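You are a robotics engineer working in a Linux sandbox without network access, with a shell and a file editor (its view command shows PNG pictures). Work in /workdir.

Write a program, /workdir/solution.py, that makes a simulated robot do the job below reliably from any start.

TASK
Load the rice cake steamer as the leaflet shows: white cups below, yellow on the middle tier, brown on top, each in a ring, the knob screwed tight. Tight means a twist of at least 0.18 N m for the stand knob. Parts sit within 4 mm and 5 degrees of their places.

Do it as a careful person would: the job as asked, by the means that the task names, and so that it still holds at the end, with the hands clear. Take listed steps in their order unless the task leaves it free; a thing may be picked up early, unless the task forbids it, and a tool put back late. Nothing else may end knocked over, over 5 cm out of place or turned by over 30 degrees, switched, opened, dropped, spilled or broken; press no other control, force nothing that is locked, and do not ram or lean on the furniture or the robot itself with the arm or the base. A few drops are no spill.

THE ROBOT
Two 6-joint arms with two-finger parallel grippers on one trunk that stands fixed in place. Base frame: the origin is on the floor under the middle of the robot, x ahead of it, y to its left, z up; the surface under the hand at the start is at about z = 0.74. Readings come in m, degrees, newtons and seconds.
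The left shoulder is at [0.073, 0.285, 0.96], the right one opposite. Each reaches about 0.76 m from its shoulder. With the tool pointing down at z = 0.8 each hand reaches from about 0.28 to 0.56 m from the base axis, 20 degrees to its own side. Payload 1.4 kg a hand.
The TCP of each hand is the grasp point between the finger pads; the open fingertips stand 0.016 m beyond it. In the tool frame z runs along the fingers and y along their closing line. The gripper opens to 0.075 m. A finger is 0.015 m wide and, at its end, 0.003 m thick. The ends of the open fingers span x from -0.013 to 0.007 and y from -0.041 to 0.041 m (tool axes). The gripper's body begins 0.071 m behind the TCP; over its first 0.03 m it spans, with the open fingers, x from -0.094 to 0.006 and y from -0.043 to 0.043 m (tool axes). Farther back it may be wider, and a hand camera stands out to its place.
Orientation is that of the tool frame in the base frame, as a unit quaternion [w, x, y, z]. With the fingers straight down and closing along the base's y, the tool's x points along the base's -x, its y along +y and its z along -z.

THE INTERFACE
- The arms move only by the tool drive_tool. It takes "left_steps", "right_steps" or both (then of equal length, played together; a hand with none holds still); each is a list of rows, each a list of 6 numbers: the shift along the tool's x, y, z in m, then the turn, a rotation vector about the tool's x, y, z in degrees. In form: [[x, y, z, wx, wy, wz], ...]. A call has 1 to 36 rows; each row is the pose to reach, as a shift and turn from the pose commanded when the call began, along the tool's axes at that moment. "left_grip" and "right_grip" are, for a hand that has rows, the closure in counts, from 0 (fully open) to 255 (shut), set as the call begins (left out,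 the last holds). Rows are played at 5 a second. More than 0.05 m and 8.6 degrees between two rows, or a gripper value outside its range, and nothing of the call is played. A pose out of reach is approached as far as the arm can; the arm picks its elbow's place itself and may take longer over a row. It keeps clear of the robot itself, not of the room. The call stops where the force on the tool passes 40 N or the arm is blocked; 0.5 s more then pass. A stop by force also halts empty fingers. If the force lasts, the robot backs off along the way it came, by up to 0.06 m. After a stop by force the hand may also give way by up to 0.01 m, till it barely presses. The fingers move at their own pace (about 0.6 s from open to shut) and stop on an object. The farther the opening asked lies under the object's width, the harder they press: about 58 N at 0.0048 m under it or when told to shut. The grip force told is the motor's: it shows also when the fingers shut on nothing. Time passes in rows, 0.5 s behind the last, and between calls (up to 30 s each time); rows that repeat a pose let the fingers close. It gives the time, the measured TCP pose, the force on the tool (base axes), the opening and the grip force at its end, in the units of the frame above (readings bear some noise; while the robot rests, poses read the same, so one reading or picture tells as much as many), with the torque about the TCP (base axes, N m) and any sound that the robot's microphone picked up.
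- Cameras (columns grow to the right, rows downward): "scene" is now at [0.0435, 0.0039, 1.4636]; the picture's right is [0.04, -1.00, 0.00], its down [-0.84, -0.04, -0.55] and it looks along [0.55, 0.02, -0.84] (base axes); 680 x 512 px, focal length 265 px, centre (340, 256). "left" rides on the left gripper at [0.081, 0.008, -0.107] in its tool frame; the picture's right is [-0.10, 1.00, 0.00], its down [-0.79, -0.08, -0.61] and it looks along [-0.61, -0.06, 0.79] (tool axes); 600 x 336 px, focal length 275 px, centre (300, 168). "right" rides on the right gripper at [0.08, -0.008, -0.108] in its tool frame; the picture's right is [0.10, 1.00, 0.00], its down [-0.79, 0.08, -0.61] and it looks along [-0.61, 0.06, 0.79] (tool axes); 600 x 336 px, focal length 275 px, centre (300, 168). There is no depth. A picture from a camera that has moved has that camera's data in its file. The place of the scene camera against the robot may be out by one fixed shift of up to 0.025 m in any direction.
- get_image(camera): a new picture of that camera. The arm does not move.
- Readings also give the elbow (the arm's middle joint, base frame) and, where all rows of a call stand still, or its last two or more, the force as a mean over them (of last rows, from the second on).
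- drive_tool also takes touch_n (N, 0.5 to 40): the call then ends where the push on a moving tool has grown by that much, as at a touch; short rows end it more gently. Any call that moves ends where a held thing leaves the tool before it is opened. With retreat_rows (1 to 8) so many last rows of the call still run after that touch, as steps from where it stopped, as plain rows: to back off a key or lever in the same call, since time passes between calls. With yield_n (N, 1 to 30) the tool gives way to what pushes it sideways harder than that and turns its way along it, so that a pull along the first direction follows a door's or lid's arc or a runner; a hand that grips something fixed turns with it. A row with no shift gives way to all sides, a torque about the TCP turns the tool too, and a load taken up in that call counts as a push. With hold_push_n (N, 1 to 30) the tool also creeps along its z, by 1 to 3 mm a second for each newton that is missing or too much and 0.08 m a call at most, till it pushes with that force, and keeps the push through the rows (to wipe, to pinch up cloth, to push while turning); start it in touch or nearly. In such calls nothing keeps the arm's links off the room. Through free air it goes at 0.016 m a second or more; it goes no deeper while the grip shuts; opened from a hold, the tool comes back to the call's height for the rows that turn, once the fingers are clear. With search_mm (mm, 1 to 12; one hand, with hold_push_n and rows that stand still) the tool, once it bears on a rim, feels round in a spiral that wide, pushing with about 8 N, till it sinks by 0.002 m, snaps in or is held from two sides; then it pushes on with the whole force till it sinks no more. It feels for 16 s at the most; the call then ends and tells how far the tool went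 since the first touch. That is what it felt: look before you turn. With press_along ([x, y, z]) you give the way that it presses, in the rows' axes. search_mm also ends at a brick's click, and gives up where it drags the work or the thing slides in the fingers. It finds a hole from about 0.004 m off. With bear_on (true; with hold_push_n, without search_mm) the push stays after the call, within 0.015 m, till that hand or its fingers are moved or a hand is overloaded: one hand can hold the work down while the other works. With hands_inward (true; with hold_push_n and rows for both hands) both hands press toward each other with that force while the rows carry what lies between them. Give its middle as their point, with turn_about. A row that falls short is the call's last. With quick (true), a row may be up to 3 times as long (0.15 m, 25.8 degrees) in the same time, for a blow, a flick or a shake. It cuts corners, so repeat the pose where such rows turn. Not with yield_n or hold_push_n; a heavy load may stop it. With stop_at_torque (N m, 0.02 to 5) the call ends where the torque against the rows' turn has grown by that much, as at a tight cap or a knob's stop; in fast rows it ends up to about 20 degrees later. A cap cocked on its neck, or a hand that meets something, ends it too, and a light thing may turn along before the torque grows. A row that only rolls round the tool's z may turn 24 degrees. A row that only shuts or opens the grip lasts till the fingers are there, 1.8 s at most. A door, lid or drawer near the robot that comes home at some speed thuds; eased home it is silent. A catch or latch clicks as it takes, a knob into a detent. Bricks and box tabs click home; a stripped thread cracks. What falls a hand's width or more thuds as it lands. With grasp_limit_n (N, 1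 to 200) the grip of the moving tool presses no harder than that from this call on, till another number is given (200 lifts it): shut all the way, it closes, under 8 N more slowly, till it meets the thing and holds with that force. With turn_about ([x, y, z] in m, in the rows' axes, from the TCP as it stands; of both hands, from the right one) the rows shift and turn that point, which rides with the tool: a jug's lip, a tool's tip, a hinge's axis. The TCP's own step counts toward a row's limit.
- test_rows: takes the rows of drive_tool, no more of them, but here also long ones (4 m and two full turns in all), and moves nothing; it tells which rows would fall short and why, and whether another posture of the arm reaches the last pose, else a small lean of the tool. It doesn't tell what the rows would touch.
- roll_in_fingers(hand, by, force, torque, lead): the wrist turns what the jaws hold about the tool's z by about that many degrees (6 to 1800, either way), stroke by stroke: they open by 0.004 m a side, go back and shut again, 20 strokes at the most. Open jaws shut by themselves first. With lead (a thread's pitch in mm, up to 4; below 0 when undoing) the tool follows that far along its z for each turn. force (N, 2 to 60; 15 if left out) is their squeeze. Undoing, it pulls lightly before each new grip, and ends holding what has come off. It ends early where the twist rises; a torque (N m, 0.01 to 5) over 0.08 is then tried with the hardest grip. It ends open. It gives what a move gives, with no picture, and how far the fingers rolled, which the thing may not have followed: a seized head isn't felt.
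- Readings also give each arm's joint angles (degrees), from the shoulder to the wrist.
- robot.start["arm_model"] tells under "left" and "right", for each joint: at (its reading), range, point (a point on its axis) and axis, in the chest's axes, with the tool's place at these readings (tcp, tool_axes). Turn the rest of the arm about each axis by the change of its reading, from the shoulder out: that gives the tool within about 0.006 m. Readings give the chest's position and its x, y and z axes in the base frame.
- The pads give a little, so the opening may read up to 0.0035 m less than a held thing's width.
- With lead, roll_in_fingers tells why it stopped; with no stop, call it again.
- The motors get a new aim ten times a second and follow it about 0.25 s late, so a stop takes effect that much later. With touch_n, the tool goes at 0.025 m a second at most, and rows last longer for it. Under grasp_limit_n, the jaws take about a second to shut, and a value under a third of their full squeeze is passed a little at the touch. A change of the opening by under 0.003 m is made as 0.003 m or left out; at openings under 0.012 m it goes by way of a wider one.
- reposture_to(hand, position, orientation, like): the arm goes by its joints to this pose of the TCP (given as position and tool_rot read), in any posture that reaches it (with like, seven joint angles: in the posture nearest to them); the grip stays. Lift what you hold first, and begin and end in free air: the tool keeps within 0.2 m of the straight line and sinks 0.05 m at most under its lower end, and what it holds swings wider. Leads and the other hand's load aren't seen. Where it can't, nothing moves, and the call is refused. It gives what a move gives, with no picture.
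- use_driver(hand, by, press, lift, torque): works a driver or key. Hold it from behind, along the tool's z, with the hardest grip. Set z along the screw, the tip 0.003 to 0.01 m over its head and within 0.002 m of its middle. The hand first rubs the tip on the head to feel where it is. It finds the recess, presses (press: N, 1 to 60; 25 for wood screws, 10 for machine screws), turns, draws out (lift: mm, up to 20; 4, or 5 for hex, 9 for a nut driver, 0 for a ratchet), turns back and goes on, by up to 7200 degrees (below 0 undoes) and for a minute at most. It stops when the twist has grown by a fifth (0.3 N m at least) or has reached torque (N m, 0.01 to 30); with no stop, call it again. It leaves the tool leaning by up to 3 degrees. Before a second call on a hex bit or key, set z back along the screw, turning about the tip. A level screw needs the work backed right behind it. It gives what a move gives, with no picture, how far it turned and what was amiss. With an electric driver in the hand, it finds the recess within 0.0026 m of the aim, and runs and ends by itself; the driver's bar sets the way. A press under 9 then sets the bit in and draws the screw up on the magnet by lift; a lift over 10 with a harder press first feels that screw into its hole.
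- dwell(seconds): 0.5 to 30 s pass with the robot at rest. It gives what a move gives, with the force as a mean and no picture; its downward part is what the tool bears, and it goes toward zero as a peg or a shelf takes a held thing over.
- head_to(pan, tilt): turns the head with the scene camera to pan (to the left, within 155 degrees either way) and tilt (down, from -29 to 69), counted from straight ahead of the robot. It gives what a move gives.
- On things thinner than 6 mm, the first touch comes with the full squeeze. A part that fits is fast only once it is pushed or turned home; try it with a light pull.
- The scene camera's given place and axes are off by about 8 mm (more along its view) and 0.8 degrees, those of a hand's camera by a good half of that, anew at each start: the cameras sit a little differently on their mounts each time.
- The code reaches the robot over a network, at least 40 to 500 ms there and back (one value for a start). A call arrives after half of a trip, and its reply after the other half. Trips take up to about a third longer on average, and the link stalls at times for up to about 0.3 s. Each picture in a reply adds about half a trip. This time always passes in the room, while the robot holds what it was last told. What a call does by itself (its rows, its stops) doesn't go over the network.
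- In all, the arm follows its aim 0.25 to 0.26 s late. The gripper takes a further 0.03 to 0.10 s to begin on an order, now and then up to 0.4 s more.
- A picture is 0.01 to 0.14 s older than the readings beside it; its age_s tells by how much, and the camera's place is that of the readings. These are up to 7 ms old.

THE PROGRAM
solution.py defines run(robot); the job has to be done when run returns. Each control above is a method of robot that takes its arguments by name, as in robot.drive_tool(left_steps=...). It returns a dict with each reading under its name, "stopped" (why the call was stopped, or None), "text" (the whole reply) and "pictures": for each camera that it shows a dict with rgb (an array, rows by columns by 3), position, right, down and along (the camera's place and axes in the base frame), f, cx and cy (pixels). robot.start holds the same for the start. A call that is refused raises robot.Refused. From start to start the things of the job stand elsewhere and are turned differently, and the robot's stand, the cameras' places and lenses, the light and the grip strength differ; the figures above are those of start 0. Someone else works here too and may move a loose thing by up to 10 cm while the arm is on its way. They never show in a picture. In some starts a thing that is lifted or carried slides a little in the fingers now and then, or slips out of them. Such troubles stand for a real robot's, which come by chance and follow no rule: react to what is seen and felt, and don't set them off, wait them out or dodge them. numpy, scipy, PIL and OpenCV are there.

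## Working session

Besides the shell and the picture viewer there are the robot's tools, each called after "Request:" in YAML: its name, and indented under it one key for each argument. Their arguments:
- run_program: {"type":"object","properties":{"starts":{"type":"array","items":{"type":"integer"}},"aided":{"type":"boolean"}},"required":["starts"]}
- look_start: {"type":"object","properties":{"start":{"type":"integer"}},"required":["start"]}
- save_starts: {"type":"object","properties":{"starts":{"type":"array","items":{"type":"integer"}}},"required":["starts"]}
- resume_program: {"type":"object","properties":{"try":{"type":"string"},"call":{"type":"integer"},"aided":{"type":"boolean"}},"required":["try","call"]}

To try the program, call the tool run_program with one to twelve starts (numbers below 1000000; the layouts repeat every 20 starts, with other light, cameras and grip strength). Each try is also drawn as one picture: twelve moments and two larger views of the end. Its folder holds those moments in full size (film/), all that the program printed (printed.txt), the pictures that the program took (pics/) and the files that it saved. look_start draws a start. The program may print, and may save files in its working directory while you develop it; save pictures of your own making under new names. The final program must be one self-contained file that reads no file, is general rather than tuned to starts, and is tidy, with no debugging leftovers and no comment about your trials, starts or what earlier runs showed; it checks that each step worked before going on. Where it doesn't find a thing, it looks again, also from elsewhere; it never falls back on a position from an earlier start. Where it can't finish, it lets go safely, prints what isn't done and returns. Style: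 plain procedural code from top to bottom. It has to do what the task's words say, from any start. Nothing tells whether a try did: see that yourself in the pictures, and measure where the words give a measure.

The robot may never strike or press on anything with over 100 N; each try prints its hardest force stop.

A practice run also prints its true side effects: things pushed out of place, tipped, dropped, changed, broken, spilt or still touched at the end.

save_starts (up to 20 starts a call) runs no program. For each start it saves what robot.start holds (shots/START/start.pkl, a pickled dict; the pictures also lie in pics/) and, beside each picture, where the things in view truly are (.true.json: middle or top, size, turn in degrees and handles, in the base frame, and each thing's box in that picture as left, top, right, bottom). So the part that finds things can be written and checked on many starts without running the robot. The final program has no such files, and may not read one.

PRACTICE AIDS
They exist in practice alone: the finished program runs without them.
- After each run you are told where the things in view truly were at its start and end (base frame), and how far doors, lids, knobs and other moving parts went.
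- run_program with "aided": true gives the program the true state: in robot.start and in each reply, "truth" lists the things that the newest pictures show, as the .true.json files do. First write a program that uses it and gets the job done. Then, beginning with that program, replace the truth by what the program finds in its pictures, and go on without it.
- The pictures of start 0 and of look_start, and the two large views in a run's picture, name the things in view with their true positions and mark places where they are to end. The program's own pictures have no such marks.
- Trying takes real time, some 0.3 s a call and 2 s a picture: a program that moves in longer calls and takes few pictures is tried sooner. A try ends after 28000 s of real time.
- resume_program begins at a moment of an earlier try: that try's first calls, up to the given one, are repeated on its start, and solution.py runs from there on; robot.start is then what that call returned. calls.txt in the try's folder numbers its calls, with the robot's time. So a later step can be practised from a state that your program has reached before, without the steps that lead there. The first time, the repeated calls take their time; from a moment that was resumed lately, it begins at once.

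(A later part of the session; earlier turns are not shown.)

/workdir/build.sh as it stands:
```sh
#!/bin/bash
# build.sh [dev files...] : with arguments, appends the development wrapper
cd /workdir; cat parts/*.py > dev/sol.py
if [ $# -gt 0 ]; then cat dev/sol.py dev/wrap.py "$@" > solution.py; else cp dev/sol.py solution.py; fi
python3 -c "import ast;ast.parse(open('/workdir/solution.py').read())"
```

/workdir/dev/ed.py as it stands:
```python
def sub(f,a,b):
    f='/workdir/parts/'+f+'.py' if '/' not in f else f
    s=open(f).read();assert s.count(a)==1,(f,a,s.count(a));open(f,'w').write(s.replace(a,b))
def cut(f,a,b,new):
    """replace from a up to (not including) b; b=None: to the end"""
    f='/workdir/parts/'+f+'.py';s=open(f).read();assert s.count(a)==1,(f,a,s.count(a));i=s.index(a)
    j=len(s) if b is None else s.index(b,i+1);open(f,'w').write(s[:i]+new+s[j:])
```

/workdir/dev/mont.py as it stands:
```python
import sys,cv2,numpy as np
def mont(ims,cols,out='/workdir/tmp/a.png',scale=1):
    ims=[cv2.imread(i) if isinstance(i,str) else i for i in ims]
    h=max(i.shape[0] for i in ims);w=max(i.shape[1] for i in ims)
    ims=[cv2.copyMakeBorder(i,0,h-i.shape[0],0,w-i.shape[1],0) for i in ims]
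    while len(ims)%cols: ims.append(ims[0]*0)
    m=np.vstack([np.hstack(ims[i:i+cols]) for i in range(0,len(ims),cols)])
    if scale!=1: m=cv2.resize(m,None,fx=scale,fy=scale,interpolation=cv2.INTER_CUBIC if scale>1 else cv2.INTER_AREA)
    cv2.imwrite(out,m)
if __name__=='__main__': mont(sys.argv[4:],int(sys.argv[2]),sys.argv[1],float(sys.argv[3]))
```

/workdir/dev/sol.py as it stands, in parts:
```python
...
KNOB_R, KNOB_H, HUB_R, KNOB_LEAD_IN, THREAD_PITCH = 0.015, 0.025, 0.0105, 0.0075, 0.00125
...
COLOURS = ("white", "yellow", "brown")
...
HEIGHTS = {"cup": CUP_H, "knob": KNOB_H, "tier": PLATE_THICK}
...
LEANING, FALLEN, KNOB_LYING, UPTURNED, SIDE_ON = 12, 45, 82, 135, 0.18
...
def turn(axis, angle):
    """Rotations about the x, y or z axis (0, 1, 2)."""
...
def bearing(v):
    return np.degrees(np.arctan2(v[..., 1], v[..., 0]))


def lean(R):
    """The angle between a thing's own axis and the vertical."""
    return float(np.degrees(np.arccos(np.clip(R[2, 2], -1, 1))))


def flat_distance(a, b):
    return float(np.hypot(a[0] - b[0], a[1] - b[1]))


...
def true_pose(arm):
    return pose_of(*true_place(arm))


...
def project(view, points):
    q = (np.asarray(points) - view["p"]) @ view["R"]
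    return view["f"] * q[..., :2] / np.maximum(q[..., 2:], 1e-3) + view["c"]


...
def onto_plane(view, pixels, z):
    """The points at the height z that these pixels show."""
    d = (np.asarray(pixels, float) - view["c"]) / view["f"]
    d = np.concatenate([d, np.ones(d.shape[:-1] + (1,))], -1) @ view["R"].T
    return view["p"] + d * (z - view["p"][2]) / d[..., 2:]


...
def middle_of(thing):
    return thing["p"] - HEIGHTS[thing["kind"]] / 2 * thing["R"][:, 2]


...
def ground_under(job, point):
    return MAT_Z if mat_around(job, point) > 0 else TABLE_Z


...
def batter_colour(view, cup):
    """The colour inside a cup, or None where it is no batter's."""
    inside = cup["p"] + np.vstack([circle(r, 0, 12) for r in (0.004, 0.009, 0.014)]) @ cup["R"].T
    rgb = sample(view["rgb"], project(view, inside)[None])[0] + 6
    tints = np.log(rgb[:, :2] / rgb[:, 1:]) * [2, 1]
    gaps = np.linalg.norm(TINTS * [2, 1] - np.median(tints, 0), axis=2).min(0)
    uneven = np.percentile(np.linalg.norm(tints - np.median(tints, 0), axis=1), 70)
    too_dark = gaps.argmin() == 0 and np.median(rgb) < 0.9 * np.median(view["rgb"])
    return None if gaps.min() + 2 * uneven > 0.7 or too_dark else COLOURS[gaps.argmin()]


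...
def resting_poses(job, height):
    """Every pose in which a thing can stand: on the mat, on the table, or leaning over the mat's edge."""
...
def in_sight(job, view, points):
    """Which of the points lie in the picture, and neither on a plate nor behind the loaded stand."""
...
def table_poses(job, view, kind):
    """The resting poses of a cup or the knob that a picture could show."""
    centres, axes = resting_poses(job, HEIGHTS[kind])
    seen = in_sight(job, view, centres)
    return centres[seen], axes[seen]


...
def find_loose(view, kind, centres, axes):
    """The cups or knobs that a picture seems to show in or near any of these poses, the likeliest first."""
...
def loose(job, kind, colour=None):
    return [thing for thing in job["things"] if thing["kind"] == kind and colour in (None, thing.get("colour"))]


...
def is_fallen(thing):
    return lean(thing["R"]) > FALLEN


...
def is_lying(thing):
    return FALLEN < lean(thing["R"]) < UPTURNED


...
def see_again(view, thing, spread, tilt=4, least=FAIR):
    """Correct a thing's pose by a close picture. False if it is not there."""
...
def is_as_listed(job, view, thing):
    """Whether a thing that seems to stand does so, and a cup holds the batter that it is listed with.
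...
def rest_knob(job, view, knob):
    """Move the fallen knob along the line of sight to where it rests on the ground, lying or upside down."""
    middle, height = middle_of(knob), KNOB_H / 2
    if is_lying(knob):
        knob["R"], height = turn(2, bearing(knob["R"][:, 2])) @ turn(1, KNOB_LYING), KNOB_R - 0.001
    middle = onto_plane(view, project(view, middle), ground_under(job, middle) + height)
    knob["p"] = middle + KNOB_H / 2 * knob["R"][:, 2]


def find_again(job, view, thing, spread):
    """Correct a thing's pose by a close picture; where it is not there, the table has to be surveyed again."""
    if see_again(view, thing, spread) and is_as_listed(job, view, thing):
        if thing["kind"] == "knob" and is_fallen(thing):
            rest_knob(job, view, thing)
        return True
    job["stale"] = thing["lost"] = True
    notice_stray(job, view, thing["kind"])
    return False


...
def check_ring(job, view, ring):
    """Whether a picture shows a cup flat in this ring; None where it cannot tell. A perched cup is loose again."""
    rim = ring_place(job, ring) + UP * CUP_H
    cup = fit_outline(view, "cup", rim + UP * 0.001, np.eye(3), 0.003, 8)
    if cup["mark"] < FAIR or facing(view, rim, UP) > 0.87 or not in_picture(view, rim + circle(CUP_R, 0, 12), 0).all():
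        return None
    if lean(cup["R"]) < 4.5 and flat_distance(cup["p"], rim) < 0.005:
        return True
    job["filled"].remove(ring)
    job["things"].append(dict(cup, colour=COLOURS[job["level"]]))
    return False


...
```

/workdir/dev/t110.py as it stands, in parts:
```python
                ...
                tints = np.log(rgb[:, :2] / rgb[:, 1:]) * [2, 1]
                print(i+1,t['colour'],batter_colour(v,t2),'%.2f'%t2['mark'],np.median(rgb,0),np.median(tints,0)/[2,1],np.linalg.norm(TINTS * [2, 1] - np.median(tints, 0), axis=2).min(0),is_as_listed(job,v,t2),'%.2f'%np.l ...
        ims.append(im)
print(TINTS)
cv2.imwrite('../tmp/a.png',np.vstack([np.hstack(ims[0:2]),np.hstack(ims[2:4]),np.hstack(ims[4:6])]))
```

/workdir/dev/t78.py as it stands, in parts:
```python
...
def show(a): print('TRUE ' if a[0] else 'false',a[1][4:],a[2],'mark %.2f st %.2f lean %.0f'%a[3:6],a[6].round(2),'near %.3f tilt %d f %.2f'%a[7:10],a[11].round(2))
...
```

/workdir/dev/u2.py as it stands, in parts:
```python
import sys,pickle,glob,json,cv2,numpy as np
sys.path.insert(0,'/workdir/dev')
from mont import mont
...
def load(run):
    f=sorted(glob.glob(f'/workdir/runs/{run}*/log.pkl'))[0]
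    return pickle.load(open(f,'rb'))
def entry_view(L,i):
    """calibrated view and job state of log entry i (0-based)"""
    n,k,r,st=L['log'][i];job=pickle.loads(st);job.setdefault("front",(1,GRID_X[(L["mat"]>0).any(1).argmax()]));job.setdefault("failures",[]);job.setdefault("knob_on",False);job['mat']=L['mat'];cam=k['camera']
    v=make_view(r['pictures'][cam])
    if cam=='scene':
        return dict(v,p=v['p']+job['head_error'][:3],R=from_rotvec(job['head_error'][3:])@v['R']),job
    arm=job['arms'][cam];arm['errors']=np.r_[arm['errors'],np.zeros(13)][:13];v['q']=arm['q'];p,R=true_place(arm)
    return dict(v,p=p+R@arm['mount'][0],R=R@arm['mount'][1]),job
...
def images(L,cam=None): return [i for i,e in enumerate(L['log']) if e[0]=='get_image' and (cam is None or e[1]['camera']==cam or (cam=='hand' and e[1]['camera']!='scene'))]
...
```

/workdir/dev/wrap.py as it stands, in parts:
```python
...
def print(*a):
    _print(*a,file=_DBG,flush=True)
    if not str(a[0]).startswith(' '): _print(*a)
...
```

```bash
cd /workdir; cat > tmp/e.py <<'E'
import sys; sys.path.insert(0,'/workdir/dev')
from ed import *
sub('55_find','''    """The colour inside a cup, or None where it is no batter's."""''','''    """The colour inside a cup, or None where it is no batter's. In doubt it is the one that the cup is listed with."""''')
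sub('55_find','''axis=2).min(0)
    uneven''','''axis=2).min(0)
    gaps -= [0.15 * (colour == cup.get("colour")) for colour in COLOURS]
    uneven''')
sub('55_find','''    """The resting poses of a cup or the knob that a picture could show."""
    centres, axes = resting_poses(job, HEIGHTS[kind])
    seen = in_sight(job, view, centres)
''','''    """The resting poses of a cup or the knob that a picture could show. The head cannot tell if the knob leans."""
    centres, axes = resting_poses(job, HEIGHTS[kind])
    seen = in_sight(job, view, centres) & ((axes[:, 2] > 0.99) | (kind == "cup" or "q" in view))
''')
sub('70_cups','''    """Move the fallen knob along the line of sight to where it rests on the ground, lying or upside down."""
    middle, height = middle_of(knob), KNOB_H / 2
    if is_lying(knob):
        knob["R"], height = turn(2, bearing(knob["R"][:, 2])) @ turn(1, KNOB_LYING), KNOB_R - 0.001
    middle = onto_plane(view, project(view, middle), ground_under(job, middle) + height)
''','''    """Move the knob along the line of sight: a fallen one onto the ground, a standing one out of the ground."""
    middle, ground = middle_of(knob), ground_under(job, middle_of(knob))
    height = KNOB_H / 2 if is_fallen(knob) else max(middle[2] - ground, KNOB_H / 2 - 0.003)
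    if is_lying(knob):
        knob["R"], height = turn(2, bearing(knob["R"][:, 2])) @ turn(1, KNOB_LYING), KNOB_R - 0.001
    middle = onto_plane(view, project(view, middle), ground + height)
''')
sub('70_cups','''    if see_again(view, thing, spread) and is_as_listed(job, view, thing):
        if thing["kind"] == "knob" and is_fallen(thing):
            rest_knob(job, view, thing)
''','''    is_knob = thing["kind"] == "knob"
    seen = see_again(view, thing, spread) or is_knob and not is_fallen(thing) and see_again(view, thing, spread, 12)
    if seen and is_as_listed(job, view, thing):
        if is_knob:
            rest_knob(job, view, thing)
''')
sub('70_cups','''    if lean(cup["R"]) < 4.5 and flat_distance(cup["p"], rim) < 0.005:
        return True
''','''    centred = flat_distance(cup["p"], rim) < 0.005
    if centred and lean(cup["R"]) < 4.5:
        return True
    if centred and lean(cup["R"]) < 7 and cup["mark"] < 0.5:
        return None
''')
E
python3 tmp/e.py; ./build.sh; python3 tmp/chk.py; grep -n "def middle_of" -A4 parts/*.py; grep -n "rest_knob\|batter_colour" parts/*.py
cat > dev/t114.py <<'E'
from u2 import *
import time
for run in ('051_start198','051_start199','051_start193','051_start184'):
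    L=load(run)
    true=[t for t in L['log'][45][2].get('truth',[]) if 'knob' in t['name']]
    for i in images(L,'scene')[1:8:2]:
        v,job=entry_view(L,i)
        if job['top']['p'][0]>1: continue
        print(run,i+1,[(k['p'].round(3),round(lean(k['R'])),round(float(k['mark']),2)) for k in find_loose(v,'knob',*table_poses(job,v,'knob'))[:2]],true and true[0]['centre'])
for run,lo,hi in (('051_start193',115,122),('051_start193',222,305)):
    L=load(run)
    for i in images(L,'hand'):
        if lo<i<hi:
            v,job=entry_view(L,i);arm=job['arms'][L['log'][i][1]['camera']]
            t=min(loose(job,'cup'),key=lambda t:flat_distance(t['p'],true_pose(arm)))
            print(i+1,find_again(job,v,t,0.005),end='; ')
for run,lo,hi in (('051_start198',460,625),('051_start199',470,531)):
    L=load(run);print()
    for i in images(L,'hand'):
        if lo<i<hi:
            v,job=entry_view(L,i)
            ks=loose(job,'knob')
            if not ks or is_fallen(ks[0]): continue
            t=ks[0];ok=find_again(job,v,t,0.006)
            print(i+1,ok,t['p'].round(3),'%.0f'%lean(t['R']),end='; ')
E
cd dev; python3 t114.py
```

```text
unused run
reset_aim unused local None
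lines 2385 max 120
parts/30_space.py:52:def middle_of(thing):
parts/30_space.py-53-    return thing["p"] - HEIGHTS[thing["kind"]] / 2 * thing["R"][:, 2]
parts/30_space.py-54-
parts/30_space.py-55-
parts/30_space.py-56-def obstacles(job, skip=None):
parts/55_find.py:9:def batter_colour(view, cup):
parts/55_find.py:90:        thing["colour"] = batter_colour(view, thing) if kind == "cup" else None
parts/70_cups.py:105:    return stands and batter_colour(view, thing) in (None, thing["colour"])
parts/70_cups.py:108:def rest_knob(job, view, knob):
parts/70_cups.py:124:            rest_knob(job, view, thing)
051_start198 41 [(array([0.28 , 0.121, 0.775]), 0, 0.5), (array([ 0.59 , -0.52 ,  0.765]), 7, 0.37)] [0.282, 0.119, 0.762]
051_start198 470 [(array([0.28 , 0.121, 0.775]), 0, 0.51), (array([ 0.59 , -0.52 ,  0.765]), 7, 0.38)] [0.282, 0.119, 0.762]
051_start198 484 [(array([0.28 , 0.121, 0.775]), 0, 0.51), (array([ 0.59 , -0.52 ,  0.765]), 7, 0.38)] [0.282, 0.119, 0.762]
051_start198 502 [(array([0.28 , 0.121, 0.775]), 0, 0.51), (array([ 0.59 , -0.52 ,  0.765]), 7, 0.37)] [0.282, 0.119, 0.762]
051_start199 41 [(array([0.273, 0.238, 0.775]), 7, 0.51), (array([ 0.409, -0.516,  0.766]), 0, 0.32)] [0.272, 0.239, 0.762]
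051_start199 288 [(array([0.272, 0.239, 0.775]), 7, 0.53), (array([ 0.597, -0.416,  0.765]), 10, 0.36)] [0.272, 0.239, 0.762]
051_start199 487 [(array([0.272, 0.239, 0.775]), 7, 0.54), (array([0.556, 0.048, 0.775]), 0, 0.28)] [0.272, 0.239, 0.762]
051_start193 40 [(array([0.284, 0.262, 0.775]), 0, 0.57), (array([ 0.544, -0.468,  0.766]), 1, 0.36)] [0.284, 0.262, 0.762]
051_start193 125 [(array([0.284, 0.262, 0.775]), 0, 0.57), (array([ 0.545, -0.468,  0.766]), 1, 0.35)] [0.284, 0.262, 0.762]
051_start193 243 [(array([0.284, 0.262, 0.775]), 0, 0.57), (array([ 0.544, -0.468,  0.766]), 1, 0.35)] [0.284, 0.262, 0.762]
051_start193 265 [(array([0.284, 0.262, 0.775]), 0, 0.56), (array([ 0.544, -0.468,  0.766]), 1, 0.35)] [0.284, 0.262, 0.762]
051_start184 41 [(array([0.278, 0.172, 0.775]), 0, 0.56), (array([ 0.17 , -0.495,  0.765]), 0, 0.24)] [0.277, 0.172, 0.762]
051_start184 48 [(array([0.278, 0.172, 0.775]), 0, 0.56), (array([ 0.17 , -0.494,  0.765]), 0, 0.26)] [0.277, 0.172, 0.762]
117 True; 121 True; 226 True; 229 True; 236 True; 239 True; 246 True; 250 True; 258 True; 261 True; 268 True; 271 True; 278 True; 281 True; 288 True; 291 True; 298 True; 301 True; 
464 False [0.283 0.122 0.77 ] 19; 467 True [0.283 0.121 0.772] 4; 474 True [0.279 0.122 0.776] 6; 481 True [0.279 0.121 0.772] 2; 487 True [0.281 0.121 0.772] 8; 493 True [0.282 0.12  0.772] 4; 499 False [0.283 0.12  0.764] 16; 506 True [0.28  0.121 0.777] 6; 514 True [0.282 0.12  0.772] 2; 523 True [0.283 0.122 0.775] 5; 531 True [0.281 0.122 0.771] 17; 534 True [0.28  0.121 0.774] 2; 549 True [0.28  0.121 0.771] 18; 555 True [0.28  0.12  0.771] 17; 558 True [0.281 0.12  0.775] 5; 566 False [0.283 0.122 0.77 ] 19; 574 True [0.28  0.12  0.775] 9; 582 False [0.283 0.122 0.77 ] 19; 589 True [0.278 0.122 0.775] 5; 597 True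 [0.283 0.122 0.775] 4; 605 True [0.278 0.122 0.771] 20; 609 True [0.28  0.121 0.773] 2; 624 True [0.28  0.12  0.772] 5; 
473 True [0.274 0.238 0.772] 7; 476 True [0.274 0.239 0.772] 7; 483 True [0.274 0.238 0.772] 8; 490 True [0.274 0.239 0.772] 3; 495 True [0.272 0.239 0.772] 9; 498 True [0.272 0.24  0.772] 8; 521 True [0.357 0.238 0.773] 4; 527 True [0.354 0.24  0.772] 5; 530 True [0.354 0.24  0.772] 7; 
```

```bash
cd /workdir; rm -rf tmp/parts_run052; cp -r parts tmp/parts_run052; ./build.sh; python3 tmp/chk.py; tail -5 solution.py; grep -c "truth\|pickle\|open(" solution.py
```

```text
unused run
reset_aim unused local None
lines 2385 max 120
        park(job, arm)
    if steps:
        print("Not done:", ", ".join(name for name, _ in steps))
    else:
        print("The steamer is loaded and its knob is tight.")
0
```

Request:
run_program:
  starts: [218,219,213,209,200,201,202,203,205,208,210,215]

```text
start 218: the program ran to its end; ended at 1520 s after 725 calls; force stops 0; side effects: none; picture: runs/052_start218/film.png
truly, at the start (base frame, m): steamer stand middle [0.465, 0.053, 0.829], turned -90.0 degrees; white batter cup middle [0.297, -0.253, 0.764], turned 20.0 degrees; white batter cup middle [0.329, -0.069, 0.764], turned 74.0 degrees; white batter cup middle [0.54, -0.172, 0.764], turned 90.0 degrees; white batter cup middle [0.55, -0.259, 0.764], turned 121.0 degrees; steamer tier middle [0.52, 0.253, 0.771], turned -70.0 degrees; yellow batter cup middle [0.378, -0.363, 0.764], turned 81.0 degrees; yellow batter cup middle [0.462, -0.365, 0.764], turned 151.0 degrees; yellow batter cup middle [0.445, -0.172, 0.764], turned 90.0 degrees; yellow batter cup middle [0.476, -0.261, 0.764], turned -9.0 degrees; steamer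 tier middle [0.37, 0.388, 0.771], turned -50.0 degrees; brown batter cup middle [0.304, -0.345, 0.764], turned 158.0 degrees; brown batter cup middle [0.454, -0.102, 0.764], turned -142.0 degrees; brown batter cup middle [0.549, -0.081, 0.764], turned -93.0 degrees; brown batter cup middle [0.316, -0.163, 0.764], turned -16.0 degrees; stand knob middle [0.282, 0.119, 0.762], turned 113.0 degrees
truly, at the end (base frame, m): steamer stand middle [0.465, 0.053, 0.829], turned -90.0 degrees; white batter cup middle [0.5, 0.016, 0.785], turned 102.0 degrees; white batter cup middle [0.427, 0.017, 0.785], turned 156.0 degrees; steamer tier middle [0.465, 0.053, 0.831], turned -88.0 degrees; yellow batter cup middle [0.502, 0.018, 0.827], turned -172.0 degrees; yellow batter cup middle [0.429, 0.015, 0.827], turned 27.0 degrees; steamer tier middle [0.465, 0.053, 0.873], turned -88.0 degrees; brown batter cup middle [0.502, 0.018, 0.869], turned -114.0 degrees; brown batter cup middle [0.428, 0.014, 0.869], turned -106.0 degrees; brown batter cup middle [0.426, 0.089, 0.869], turned -116.0 degrees; brown batter cup middle [0.499, 0.091, 0.869], turned 49.0 degrees; stand knob middle [0.465, 0.053, 0.906], turned 107.0 degrees
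The steamer is loaded and its knob is tight.

start 219: the program ran to its end; ended at 1480 s after 749 calls; force stops 0; side effects: none; picture: runs/052_start219/film.png
truly, at the start (base frame, m): steamer stand middle [0.53, 0.138, 0.829], turned -91.0 degrees; white batter cup middle [0.361, -0.156, 0.764], turned -121.0 degrees; white batter cup middle [0.284, 0.067, 0.764], turned 74.0 degrees; white batter cup middle [0.503, -0.314, 0.754], turned -179.0 degrees; white batter cup middle [0.535, -0.148, 0.764], turned 90.0 degrees; steamer tier middle [0.511, 0.357, 0.771], turned -70.0 degrees; yellow batter cup middle [0.535, -0.228, 0.764], turned 90.0 degrees; yellow batter cup middle [0.44, -0.228, 0.764], turned 90.0 degrees; yellow batter cup middle [0.416, -0.07, 0.764], turned 103.0 degrees; yellow batter cup middle [0.44, -0.148, 0.764], turned 90.0 degrees; steamer tier middle [0.361, 0.491, 0.771], turned -50.0 degrees; brown batter cup middle [0.296, -0.248, 0.764], turned -26.0 degrees; brown batter cup middle [0.439, 0.012, 0.764], turned 90.0 degrees; brown batter cup middle [0.634, -0.151, 0.754], turned -81.0 degrees; brown batter cup middle [0.344, -0.069, 0.764], turned 90.0 degrees; stand knob middle [0.272, 0.239, 0.762], turned -108.0 degrees
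truly, at the end (base frame, m): steamer stand middle [0.53, 0.139, 0.829], turned -91.0 degrees; white batter cup middle [0.565, 0.103, 0.785], turned -108.0 degrees; steamer tier middle [0.529, 0.139, 0.831], turned -92.0 degrees; yellow batter cup middle [0.489, 0.104, 0.827], turned 124.0 degrees; steamer tier middle [0.529, 0.139, 0.873], turned -93.0 degrees; brown batter cup middle [0.489, 0.105, 0.869], turned 38.0 degrees; brown batter cup middle [0.563, 0.101, 0.869], turned 106.0 degrees; brown batter cup middle [0.493, 0.178, 0.869], turned -59.0 degrees; brown batter cup middle [0.566, 0.174, 0.869], turned -178.0 degrees; stand knob middle [0.53, 0.139, 0.906], turned -107.0 degrees
The steamer is loaded and its knob is tight.

start 213: the program ran to its end; ended at 1272 s after 654 calls; force stops 0; side effects: none; picture: runs/052_start213/film.png
truly, at the start (base frame, m): steamer stand middle [0.415, 0.103, 0.829], turned -90.0 degrees; white batter cup middle [0.325, -0.214, 0.764], turned -162.0 degrees; white batter cup middle [0.353, -0.039, 0.764], turned -111.0 degrees; white batter cup middle [0.5, -0.132, 0.764], turned 161.0 degrees; white batter cup middle [0.252, -0.2, 0.764], turned 163.0 degrees; steamer tier middle [0.47, 0.303, 0.771], turned -70.0 degrees; yellow batter cup middle [0.53, -0.271, 0.764], turned 12.0 degrees; yellow batter cup middle [0.436, -0.252, 0.764], turned -33.0 degrees; yellow batter cup middle [0.421, -0.349, 0.754], turned 73.0 degrees; yellow batter cup middle [0.395, -0.178, 0.764], turned -78.0 degrees; steamer tier middle [0.32, 0.438, 0.771], turned -50.0 degrees; brown batter cup middle [0.249, -0.294, 0.764], turned 107.0 degrees; brown batter cup middle [0.29, 0.188, 0.764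], turned -104.0 degrees; brown batter cup middle [0.542, -0.049, 0.764], turned -37.0 degrees; brown batter cup middle [0.3, -0.122, 0.764], turned 90.0 degrees; stand knob middle [0.284, 0.262, 0.762], turned 138.0 degrees
truly, at the end (base frame, m): steamer stand middle [0.415, 0.103, 0.829], turned -90.0 degrees; white batter cup middle [0.45, 0.067, 0.785], turned 138.0 degrees; steamer tier middle [0.415, 0.103, 0.831], turned -90.0 degrees; steamer tier middle [0.415, 0.103, 0.873], turned -90.0 degrees; brown batter cup middle [0.452, 0.066, 0.869], turned -76.0 degrees; brown batter cup middle [0.45, 0.139, 0.869], turned -40.0 degrees; brown batter cup middle [0.377, 0.139, 0.869], turned -51.0 degrees; brown batter cup middle [0.377, 0.067, 0.869], turned 104.0 degrees; stand knob middle [0.415, 0.103, 0.906], turned 119.0 degrees; green napkin middle [0.588, -0.464, 0.763], its own corners [[0.603, -0.467, 0.741], [0.621, -0.36, 0.741], [0.556, -0.395, 0.754], [0.571, -0.583, 0.741]], 23% lying open
The steamer is loaded and its knob is tight.

start 209: the program ran to its end; ended at 385 s after 161 calls; force stops 0; side effects: none; picture: runs/052_start209/film.png
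truly, at the start (base frame, m): steamer stand middle [0.365, 0.053, 0.829], turned -90.0 degrees; white batter cup middle [0.195, -0.241, 0.764], turned -41.0 degrees; white batter cup middle [0.266, -0.127, 0.764], turned 143.0 degrees; white batter cup middle [0.458, -0.175, 0.764], turned 128.0 degrees; white batter cup middle [0.44, -0.252, 0.764], turned 90.0 degrees; steamer tier middle [0.42, 0.253, 0.771], turned -70.0 degrees; yellow batter cup middle [0.418, -0.336, 0.764], turned 19.0 degrees; yellow batter cup middle [0.345, -0.332, 0.764], turned 90.0 degrees; yellow batter cup middle [0.345, -0.172, 0.764], turned 90.0 degrees; yellow batter cup middle [0.37, -0.263, 0.764], turned 17.0 degrees; steamer tier middle [0.27, 0.388, 0.771], turned -50.0 degrees; brown batter cup middle [0.272, -0.344, 0.764], turned -129.0 degrees; brown batter cup middle [0.376, -0.096, 0.764], turned 157.0 degrees; brown batter cup middle [0.471, -0.078, 0.764], turned 62.0 degrees; brown batter cup middle [0.369, -0.414, 0.754], turned -97.0 degrees; stand knob middle [0.222, 0.066, 0.762], turned 74.0 degrees
truly, at the end (base frame, m): steamer stand middle [0.365, 0.053, 0.829], turned -90.0 degrees; white batter cup middle [0.195, -0.241, 0.764], turned -41.0 degrees; white batter cup middle [0.327, 0.018, 0.785], turned 117.0 degrees; white batter cup middle [0.401, 0.016, 0.785], turned 108.0 degrees; white batter cup middle [0.329, 0.089, 0.785], turned 175.0 degrees; steamer tier middle [0.42, 0.253, 0.771], turned -70.0 degrees; yellow batter cup middle [0.418, -0.336, 0.764], turned 19.0 degrees; yellow batter cup middle [0.345, -0.332, 0.764], turned 90.0 degrees; yellow batter cup middle [0.345, -0.172, 0.764], turned 90.0 degrees; yellow batter cup middle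 [0.37, -0.263, 0.764], turned 17.0 degrees; steamer tier middle [0.27, 0.388, 0.771], turned -50.0 degrees; brown batter cup middle [0.272, -0.344, 0.764], turned -129.0 degrees; brown batter cup middle [0.376, -0.096, 0.764], turned 157.0 degrees; brown batter cup middle [0.471, -0.078, 0.764], turned 62.0 degrees; brown batter cup middle [0.369, -0.414, 0.754], turned -97.0 degrees; stand knob middle [0.222, 0.066, 0.762], turned 74.0 degrees
Not done: the white cups, the middle tier, the yellow cups, the top tier, the brown cups, the knob, seeing that the brown cups still sit in their rings

start 200: the program ran to its end; ended at 1934 s after 787 calls; force stops 0; side effects: none; picture: runs/052_start200/film.png
truly, at the start (base frame, m): steamer stand middle [0.515, -0.005, 0.829], turned -89.0 degrees; white batter cup middle [0.414, -0.318, 0.764], turned -163.0 degrees; white batter cup middle [0.489, -0.157, 0.764], turned 21.0 degrees; white batter cup middle [0.594, -0.228, 0.764], turned 91.0 degrees; white batter cup middle [0.596, -0.308, 0.764], turned 91.0 degrees; steamer tier middle [0.566, 0.197, 0.771], turned -69.0 degrees; yellow batter cup middle [0.598, -0.416, 0.764], turned -60.0 degrees; yellow batter cup middle [0.514, -0.414, 0.764], turned 53.0 degrees; yellow batter cup middle [0.517, -0.234, 0.764], turned 30.0 degrees; yellow batter cup middle [0.501, -0.31, 0.764], turned 91.0 degrees; steamer tier middle [0.42, 0.411, 0.771], turned -5.0 degrees; brown batter cup middle [0.365, -0.409, 0.764], turned 99.0 degrees; brown batter cup middle [0.37, 0.029, 0.764], turned 85.0 degrees; brown batter cup middle [0.593, -0.148, 0.764], turned 91.0 degrees; brown batter cup middle [0.37, -0.235, 0.764], turned -164.0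 degrees; stand knob middle [0.351, -0.075, 0.762], turned 66.0 degrees
truly, at the end (base frame, m): steamer stand middle [0.515, -0.005, 0.829], turned -90.0 degrees; white batter cup middle [0.478, -0.042, 0.785], turned -131.0 degrees; white batter cup middle [0.551, -0.041, 0.785], turned -1.0 degrees; white batter cup middle [0.478, 0.03, 0.785], turned -22.0 degrees; steamer tier middle [0.515, -0.004, 0.873], turned -92.0 degrees; yellow batter cup middle [0.479, 0.034, 0.827], turned -57.0 degrees; yellow batter cup middle [0.552, -0.042, 0.827], turned -164.0 degrees; yellow batter cup middle [0.477, -0.04, 0.827], turned 123.0 degrees; steamer tier middle [0.515, -0.005, 0.831], turned -1.0 degrees; brown batter cup middle [0.477, -0.041, 0.869], turned 150.0 degrees; brown batter cup middle [0.479, 0.034, 0.869], turned 86.0 degrees; brown batter cup middle [0.553, 0.03, 0.869], turned 120.0 degrees; brown batter cup middle [0.55, -0.042, 0.869], turned 166.0 degrees; stand knob middle [0.515, -0.005, 0.906], turned 50.0 degrees
The steamer is loaded and its knob is tight.

start 201: the program ran to its end; ended at 1526 s after 752 calls; force stops 0; side effects: none; picture: runs/052_start201/film.png
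truly, at the start (base frame, m): steamer stand middle [0.534, 0.192, 0.829], turned -2.0 degrees; white batter cup middle [0.34, -0.09, 0.764], turned 8.0 degrees; white batter cup middle [0.365, 0.046, 0.764], turned 32.0 degrees; white batter cup middle [0.604, -0.035, 0.764], turned 171.0 degrees; white batter cup middle [0.642, -0.144, 0.764], turned 18.0 degrees; steamer tier middle [0.559, 0.404, 0.771], turned -69.0 degrees; yellow batter cup middle [0.427, -0.208, 0.764], turned -5.0 degrees; yellow batter cup middle [0.496, -0.183, 0.764], turned 91.0 degrees; yellow batter cup middle [0.509, -0.033, 0.764], turned 171.0 degrees; yellow batter cup middle [0.495, -0.103, 0.764], turned 91.0 degrees; steamer tier middle [0.406, 0.535, 0.771], turned -49.0 degrees; brown batter cup middle [0.342, -0.184, 0.764], turned 18.0 degrees; brown batter cup middle [0.363, 0.167, 0.764], turned 152.0 degrees; brown batter cup middle [0.561, 0.059, 0.764], turned -44.0 degrees; brown batter cup middle [0.398, -0.025, 0.764], turned 91.0 degrees; stand knob middle [0.375, 0.311, 0.762], turned 157.0 degrees
truly, at the end (base frame, m): steamer stand middle [0.535, 0.192, 0.829], turned -2.0 degrees; white batter cup middle [0.57, 0.153, 0.785], turned 27.0 degrees; white batter cup middle [0.497, 0.156, 0.785], turned 148.0 degrees; steamer tier middle [0.534, 0.192, 0.873], turned -94.0 degrees; yellow batter cup middle [0.495, 0.159, 0.827], turned 108.0 degrees; steamer tier middle [0.535, 0.193, 0.831], turned -93.0 degrees; brown batter cup middle [0.499, 0.232, 0.869], turned 39.0 degrees; brown batter cup middle [0.494, 0.159, 0.869], turned 165.0 degrees; brown batter cup middle [0.572, 0.226, 0.869], turned -10.0 degrees; brown batter cup middle [0.567, 0.153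, 0.869], turned 89.0 degrees; stand knob middle [0.535, 0.192, 0.906], turned 113.0 degrees
The steamer is loaded and its knob is tight.

start 202: the program ran to its end; ended at 1158 s after 597 calls; force stops 0; side effects: none; picture: runs/052_start202/film.png
truly, at the start (base frame, m): steamer stand middle [0.365, 0.053, 0.829], turned -90.0 degrees; white batter cup middle [0.232, -0.249, 0.764], turned -62.0 degrees; white batter cup middle [0.224, 0.08, 0.764], turned -98.0 degrees; white batter cup middle [0.44, -0.172, 0.764], turned 90.0 degrees; white batter cup middle [0.446, -0.275, 0.764], turned -169.0 degrees; steamer tier middle [0.42, 0.253, 0.771], turned -70.0 degrees; yellow batter cup middle [0.472, -0.363, 0.764], turned -91.0 degrees; yellow batter cup middle [0.345, -0.332, 0.764], turned 90.0 degrees; yellow batter cup middle [0.344, -0.404, 0.754], turned 22.0 degrees; yellow batter cup middle [0.348, -0.228, 0.764], turned 132.0 degrees; steamer tier middle [0.27, 0.388, 0.771], turned -50.0 degrees; brown batter cup middle [0.213, -0.367, 0.764], turned -13.0 degrees; brown batter cup middle [0.316, -0.118, 0.764], turned 178.0 degrees; brown batter cup middle [0.47, -0.093, 0.764], turned 175.0 degrees; brown batter cup middle [0.21, -0.167, 0.764], turned -144.0 degrees; stand knob middle [0.236, 0.182, 0.762], turned -102.0 degrees
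truly, at the end (base frame, m): steamer stand middle [0.365, 0.053, 0.829], turned -90.0 degrees; white batter cup middle [0.4, 0.016, 0.785], turned 71.0 degrees; steamer tier middle [0.365, 0.052, 0.831], turned -90.0 degrees; steamer tier middle [0.365, 0.053, 0.873], turned -179.0 degrees; brown batter cup middle [0.327, 0.088, 0.869], turned 134.0 degrees; brown batter cup middle [0.4, 0.091, 0.869], turned -124.0 degrees; brown batter cup middle [0.327, 0.014, 0.869], turned -162.0 degrees; brown batter cup middle [0.401, 0.017, 0.869], turned 135.0 degrees; stand knob middle [0.365, 0.053, 0.906], turned -82.0 degrees; green napkin middle [0.538, -0.514, 0.763], its own corners [[0.553, -0.517, 0.741], [0.571, -0.41, 0.741], [0.506, -0.445, 0.754], [0.521, -0.633, 0.741]], 23% lying open
The steamer is loaded and its knob is tight.

start 203: the program ran to its end; ended at 1396 s after 730 calls; force stops 0; side effects: none; picture: runs/052_start203/film.png
truly, at the start (base frame, m): steamer stand middle [0.515, 0.053, 0.829], turned -90.0 degrees; white batter cup middle [0.4, -0.252, 0.764], turned 90.0 degrees; white batter cup middle [0.374, -0.036, 0.764], turned -165.0 degrees; white batter cup middle [0.59, -0.172, 0.764], turned 90.0 degrees; white batter cup middle [0.59, -0.252, 0.764], turned 90.0 degrees; steamer tier middle [0.57, 0.253, 0.771], turned -70.0 degrees; yellow batter cup middle [0.565, -0.342, 0.764], turned -155.0 degrees; yellow batter cup middle [0.49, -0.316, 0.764], turned -174.0 degrees; yellow batter cup middle [0.495, -0.172, 0.764], turned 90.0 degrees; yellow batter cup middle [0.482, -0.246, 0.764], turned -65.0 degrees; steamer tier middle [0.432, 0.486, 0.771], turned 22.0 degrees; brown batter cup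 middle [0.405, -0.36, 0.764], turned 78.0 degrees; brown batter cup middle [0.495, -0.092, 0.764], turned 90.0 degrees; brown batter cup middle [0.588, -0.08, 0.764], turned -99.0 degrees; brown batter cup middle [0.385, -0.177, 0.764], turned -26.0 degrees; stand knob middle [0.335, 0.23, 0.762], turned -168.0 degrees
truly, at the end (base frame, m): steamer stand middle [0.514, 0.053, 0.829], turned -91.0 degrees; white batter cup middle [0.476, 0.017, 0.785], turned 118.0 degrees; white batter cup middle [0.55, 0.017, 0.785], turned -142.0 degrees; steamer tier middle [0.514, 0.054, 0.831], turned -89.0 degrees; yellow batter cup middle [0.476, 0.016, 0.827], turned -111.0 degrees; yellow batter cup middle [0.55, 0.019, 0.827], turned -151.0 degrees; yellow batter cup middle [0.475, 0.09, 0.827], turned 57.0 degrees; steamer tier middle [0.514, 0.054, 0.873], turned 1.0 degrees; brown batter cup middle [0.477, 0.017, 0.869], turned 126.0 degrees; brown batter cup middle [0.549, 0.092, 0.869], turned 117.0 degrees; brown batter cup middle [0.475, 0.09, 0.869], turned -162.0 degrees; brown batter cup middle [0.551, 0.019, 0.869], turned 1.0 degrees; stand knob middle [0.514, 0.053, 0.906], turned 147.0 degrees
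The steamer is loaded and its knob is tight.

start 205: the program ran to its end; ended at 756 s after 394 calls; force stops 2, the hardest at 40 N; side effects: cups white1 on the floor; cups stand is still touched; picture: runs/052_start205/film.png
truly, at the start (base frame, m): steamer stand middle [0.451, 0.15, 0.829], turned -91.0 degrees; white batter cup middle [0.333, -0.154, 0.764], turned 89.0 degrees; white batter cup middle [0.404, 0.013, 0.764], turned -102.0 degrees; white batter cup middle [0.523, -0.076, 0.764], turned 89.0 degrees; white batter cup middle [0.509, -0.151, 0.764], turned 149.0 degrees; steamer tier middle [0.508, 0.349, 0.771], turned -71.0 degrees; yellow batter cup middle [0.491, -0.253, 0.764], turned -10.0 degrees; yellow batter cup middle [0.57, -0.265, 0.764], turned -154.0 degrees; yellow batter cup middle [0.428, -0.075, 0.764], turned 89.0 degrees; yellow batter cup middle [0.428, -0.155, 0.764], turned 89.0 degrees; steamer tier middle [0.359, 0.486, 0.771], turned -51.0 degrees; brown batter cup middle [0.364, -0.223, 0.764], turned 90.0 degrees; brown batter cup middle [0.295, 0.106, 0.764], turned -83.0 degrees; brown batter cup middle [0.611, -0.145, 0.76], turned -144.0 degrees; brown batter cup middle [0.299, -0.067, 0.764], turned -127.0 degrees; stand knob middle [0.292, 0.226, 0.762], turned 94.0 degrees
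truly, at the end (base frame, m): steamer stand middle [0.204, 0.414, 0.795], turned -134.0 degrees; white batter cup middle [0.373, 0.48, 0.77], turned 31.0 degrees; white batter cup middle [0.39, 0.199, 0.764], turned -40.0 degrees; white batter cup middle [0.509, -0.151, 0.764], turned 149.0 degrees; steamer tier middle [0.53, 0.348, 0.771], turned -65.0 degrees; yellow batter cup middle [0.492, -0.253, 0.764], turned -10.0 degrees; yellow batter cup middle [0.57, -0.265, 0.764], turned -154.0 degrees; yellow batter cup middle [0.429, -0.075, 0.764], turned 89.0 degrees; yellow batter cup middle [0.428, -0.155, 0.764], turned 89.0 degrees; steamer tier middle [0.351, 0.507, 0.771], turned -48.0 degrees; brown batter cup middle [0.364, -0.223, 0.764], turned 90.0 degrees; brown batter cup middle [0.295, 0.107, 0.764], turned -83.0 degrees; brown batter cup middle [0.612, -0.145, 0.759], turned -145.0 degrees; brown batter cup middle [0.3, -0.067, 0.764], turned -127.0 degrees; stand knob middle [0.269, 0.228, 0.762], turned 128.0 degrees
Not done: the white cups, the middle tier, the yellow cups, the top tier, the brown cups, the knob, seeing that the brown cups still sit in their rings

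start 208: the program ran to its end; ended at 1552 s after 836 calls; force stops 0; side effects: none; picture: runs/052_start208/film.png
truly, at the start (base frame, m): steamer stand middle [0.415, 0.053, 0.829], turned -90.0 degrees; white batter cup middle [0.249, -0.264, 0.764], turned 156.0 degrees; white batter cup middle [0.269, 0.084, 0.764], turned -131.0 degrees; white batter cup middle [0.49, -0.172, 0.764], turned 90.0 degrees; white batter cup middle [0.49, -0.252, 0.764], turned 90.0 degrees; steamer tier middle [0.47, 0.253, 0.771], turned -70.0 degrees; yellow batter cup middle [0.49, -0.332, 0.764], turned 90.0 degrees; yellow batter cup middle [0.371, -0.347, 0.764], turned -22.0 degrees; yellow batter cup middle [0.395, -0.172, 0.764], turned 90.0 degrees; yellow batter cup middle [0.326, -0.259, 0.764], turned 88.0 degrees; steamer tier middle [0.32, 0.388, 0.771], turned -50.0 degrees; brown batter cup middle [0.299, -0.358, 0.764], turned -6.0 degrees; brown batter cup middle [0.398, -0.104, 0.764], turned -84.0 degrees; brown batter cup middle [0.58, -0.289, 0.759], turned -39.0 degrees; brown batter cup middle [0.3, -0.172, 0.764], turned 90.0 degrees; stand knob middle [0.267, 0.009, 0.762], turned 44.0 degrees
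truly, at the end (base frame, m): steamer stand middle [0.414, 0.053, 0.829], turned -90.0 degrees; white batter cup middle [0.376, 0.017, 0.785], turned -172.0 degrees; white batter cup middle [0.449, 0.017, 0.785], turned 60.0 degrees; steamer tier middle [0.414, 0.054, 0.831], turned -92.0 degrees; yellow batter cup middle [0.449, 0.015, 0.827], turned 24.0 degrees; steamer tier middle [0.414, 0.054, 0.873], turned -88.0 degrees; brown batter cup middle [0.377, 0.016, 0.869], turned 53.0 degrees; brown batter cup middle [0.448, 0.093, 0.869], turned -132.0 degrees; brown batter cup middle [0.375, 0.09, 0.869], turned -172.0 degrees; brown batter cup middle [0.451, 0.019, 0.869], turned 117.0 degrees; stand knob middle [0.414, 0.053, 0.906], turned 45.0 degrees; green napkin middle [0.588, -0.513, 0.763], its own corners [[0.603, -0.517, 0.741], [0.621, -0.41, 0.741], [0.556, -0.445, 0.754], [0.571, -0.633, 0.741]], 23% lying open
The steamer is loaded and its knob is tight.

start 210: the program ran to its end; ended at 1239 s after 659 calls; force stops 0; side effects: none; picture: runs/052_start210/film.png
truly, at the start (base frame, m): steamer stand middle [0.468, 0.062, 0.829], turned -90.0 degrees; white batter cup middle [0.323, -0.234, 0.764], turned -136.0 degrees; white batter cup middle [0.322, -0.046, 0.764], turned -31.0 degrees; white batter cup middle [0.542, -0.163, 0.764], turned 90.0 degrees; white batter cup middle [0.552, -0.25, 0.764], turned -142.0 degrees; steamer tier middle [0.524, 0.262, 0.771], turned -70.0 degrees; yellow batter cup middle [0.541, -0.323, 0.764], turned 90.0 degrees; yellow batter cup middle [0.431, -0.316, 0.764], turned 0.0 degrees; yellow batter cup middle [0.447, -0.162, 0.764], turned 90.0 degrees; yellow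 batter cup middle [0.466, -0.228, 0.764], turned -16.0 degrees; steamer tier middle [0.375, 0.398, 0.771], turned -50.0 degrees; brown batter cup middle [0.351, -0.322, 0.764], turned 90.0 degrees; brown batter cup middle [0.296, -0.145, 0.764], turned 143.0 degrees; brown batter cup middle [0.632, -0.282, 0.759], turned 108.0 degrees; brown batter cup middle [0.435, -0.431, 0.754], turned -5.0 degrees; stand knob middle [0.304, 0.125, 0.762], turned -64.0 degrees
truly, at the end (base frame, m): steamer stand middle [0.468, 0.062, 0.829], turned -90.0 degrees; white batter cup middle [0.503, 0.026, 0.785], turned 134.0 degrees; white batter cup middle [0.43, 0.025, 0.785], turned -137.0 degrees; steamer tier middle [0.467, 0.062, 0.831], turned -91.0 degrees; yellow batter cup middle [0.43, 0.024, 0.827], turned 43.0 degrees; yellow batter cup middle [0.504, 0.023, 0.827], turned 69.0 degrees; steamer tier middle [0.468, 0.062, 0.873], turned -91.0 degrees; brown batter cup middle [0.429, 0.025, 0.869], turned 135.0 degrees; brown batter cup middle [0.504, 0.097, 0.869], turned -150.0 degrees; brown batter cup middle [0.431, 0.1, 0.869], turned 104.0 degrees; brown batter cup middle [0.503, 0.024, 0.869], turned 103.0 degrees; stand knob middle [0.468, 0.062, 0.906], turned -87.0 degrees
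The steamer is loaded and its knob is tight.

start 215: the program ran to its end; ended at 1776 s after 793 calls; force stops 0; side effects: none; picture: runs/052_start215/film.png
truly, at the start (base frame, m): steamer stand middle [0.507, 0.059, 0.829], turned -88.0 degrees; white batter cup middle [0.402, -0.249, 0.764], turned 92.0 degrees; white batter cup middle [0.35, 0.083, 0.764], turned 174.0 degrees; white batter cup middle [0.589, -0.163, 0.764], turned 92.0 degrees; white batter cup middle [0.592, -0.243, 0.764], turned 92.0 degrees; steamer tier middle [0.556, 0.261, 0.771], turned -68.0 degrees; yellow batter cup middle [0.577, -0.33, 0.764], turned -144.0 degrees; yellow batter cup middle [0.499, -0.326, 0.764], turned 92.0 degrees; yellow batter cup middle [0.494, -0.166, 0.764], turned 92.0 degrees; yellow batter cup middle [0.484, -0.263, 0.764], turned -93.0 degrees; steamer tier middle [0.402, 0.391, 0.771], turned -48.0 degrees; brown batter cup middle [0.404, -0.329, 0.764], turned 92.0 degrees; brown batter cup middle [0.518, -0.092, 0.764], turned 23.0 degrees; brown batter cup middle [0.679, -0.272, 0.76], turned 123.0 degrees; brown batter cup middle [0.399, -0.169, 0.764], turned 92.0 degrees; stand knob middle [0.378, 0.183, 0.762], turned 1.0 degrees
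truly, at the end (base frame, m): steamer stand middle [0.507, 0.059, 0.829], turned -88.0 degrees; white batter cup middle [0.47, 0.02, 0.785], turned 94.0 degrees; white batter cup middle [0.546, 0.024, 0.785], turned 144.0 degrees; steamer tier middle [0.507, 0.059, 0.831], turned -88.0 degrees; yellow batter cup middle [0.544, 0.023, 0.827], turned -147.0 degrees; yellow batter cup middle [0.471, 0.021, 0.827], turned 113.0 degrees; yellow batter cup middle [0.468, 0.096, 0.827], turned -111.0 degrees; steamer tier middle [0.507, 0.059, 0.873], turned -88.0 degrees; brown batter cup middle [0.471, 0.02, 0.869], turned 136.0 degrees; brown batter cup middle [0.541, 0.098, 0.869], turned 79.0 degrees; brown batter cup middle [0.468, 0.095, 0.869], turned 8.0 degrees; brown batter cup middle [0.544, 0.024, 0.869], turned 117.0 degrees; stand knob middle [0.507, 0.059, 0.906], turned -36.0 degrees
The steamer is loaded and its knob is tight.
```

View /workdir/runs/052_start205/film.png

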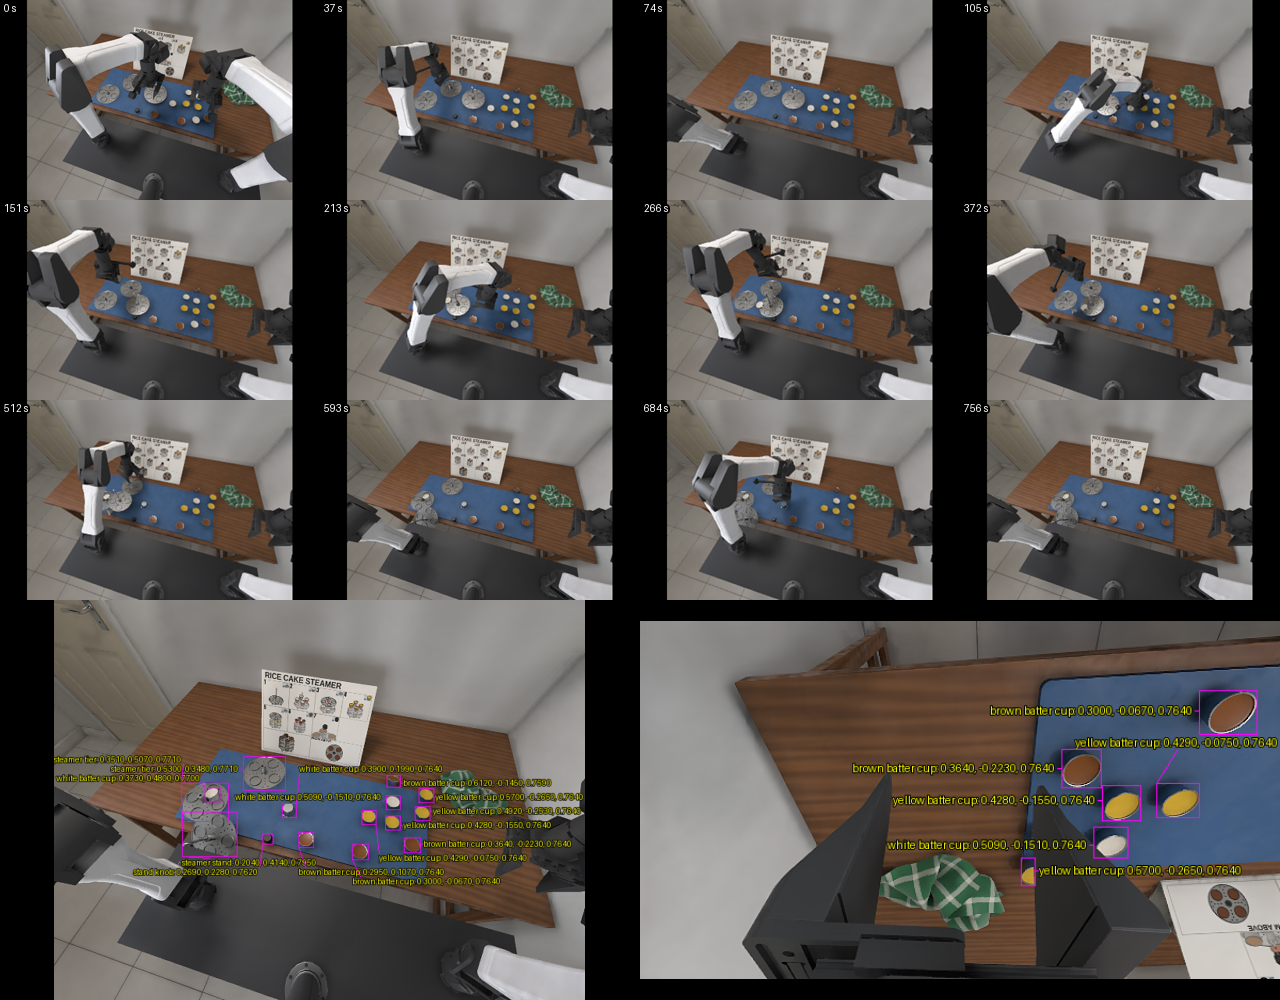

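```bash
cd /workdir; ls runs/052_start205 runs/052_start205/pics | head -120 | tr '\n' ' '; grep -n -i "stop\|thud" runs/052_start205/calls.txt | cut -c1-200 | head -20; sed -n 1,5p runs/052_start205/calls.txt | cut -c1-200
```

```text
runs/052_start205: calls.txt film film.png pics printed.txt solution.py  runs/052_start205/pics: 000_left.json 000_left.png 000_right.json 000_right.png 000_scene.json 000_scene.png 007_scene.json 007_scene.png 012_left.json 012_left.png 016_left.json 016_left.png 019_left.json 019_left.png 023_left.json 023_left.png 027_left.json 027_left.png 032_left.json 032_left.png 038_right.json 038_right.png 042_right.json 042_right.png 045_right.json 045_right.png 049_right.json 049_right.png 052_scene.json 052_scene.png 053_scene.json 053_scene.png 057_right.json 057_right.png 064_left.json 064_left.png 069_left.json 069_left.png 079_left.json 079_left.png 084_left.json 084_left.png 088_left.json 088_left.png 091_left.json 091_left.png 095_left.json 095_left.png 098_left.json 098_left.png 102_left.json 102_left.png 107_left.json 107_left.png 112_left.json 112_left.png 115_left.json 115_left.png 119_left.json 119_left.png 122_left.json 122_left.png 126_left.json 126_left.png 129_left.json 129_left.png 141_left.json 141_left.png 145_left.json 145_left.png 156_left.json 156_left.png 161_left.json 161_left.png 164_left.json 164_left.png 167_left.json 167_left.png 171_left.json 171_left.png 174_left.json 174_left.png 177_left.json 177_left.png 181_left.json 181_left.png 184_left.json 184_left.png 190_left.json 190_left.png 194_left.json 194_left.png 206_left.json 206_left.png 211_left.json 211_left.png 219_left.json 219_left.png 223_left.json 223_left.png 226_left.json 226_left.png 229_left.json 229_left.png 233_left.json 233_left.png 236_left.json 236_left.png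 239_left.json 239_left.png 242_left.json 1 1.1 s head_to
2 2.0 s reposture_to
3 6.5 s drive_tool
4 7.4 s reposture_to
5 10.8 s drive_tool
```

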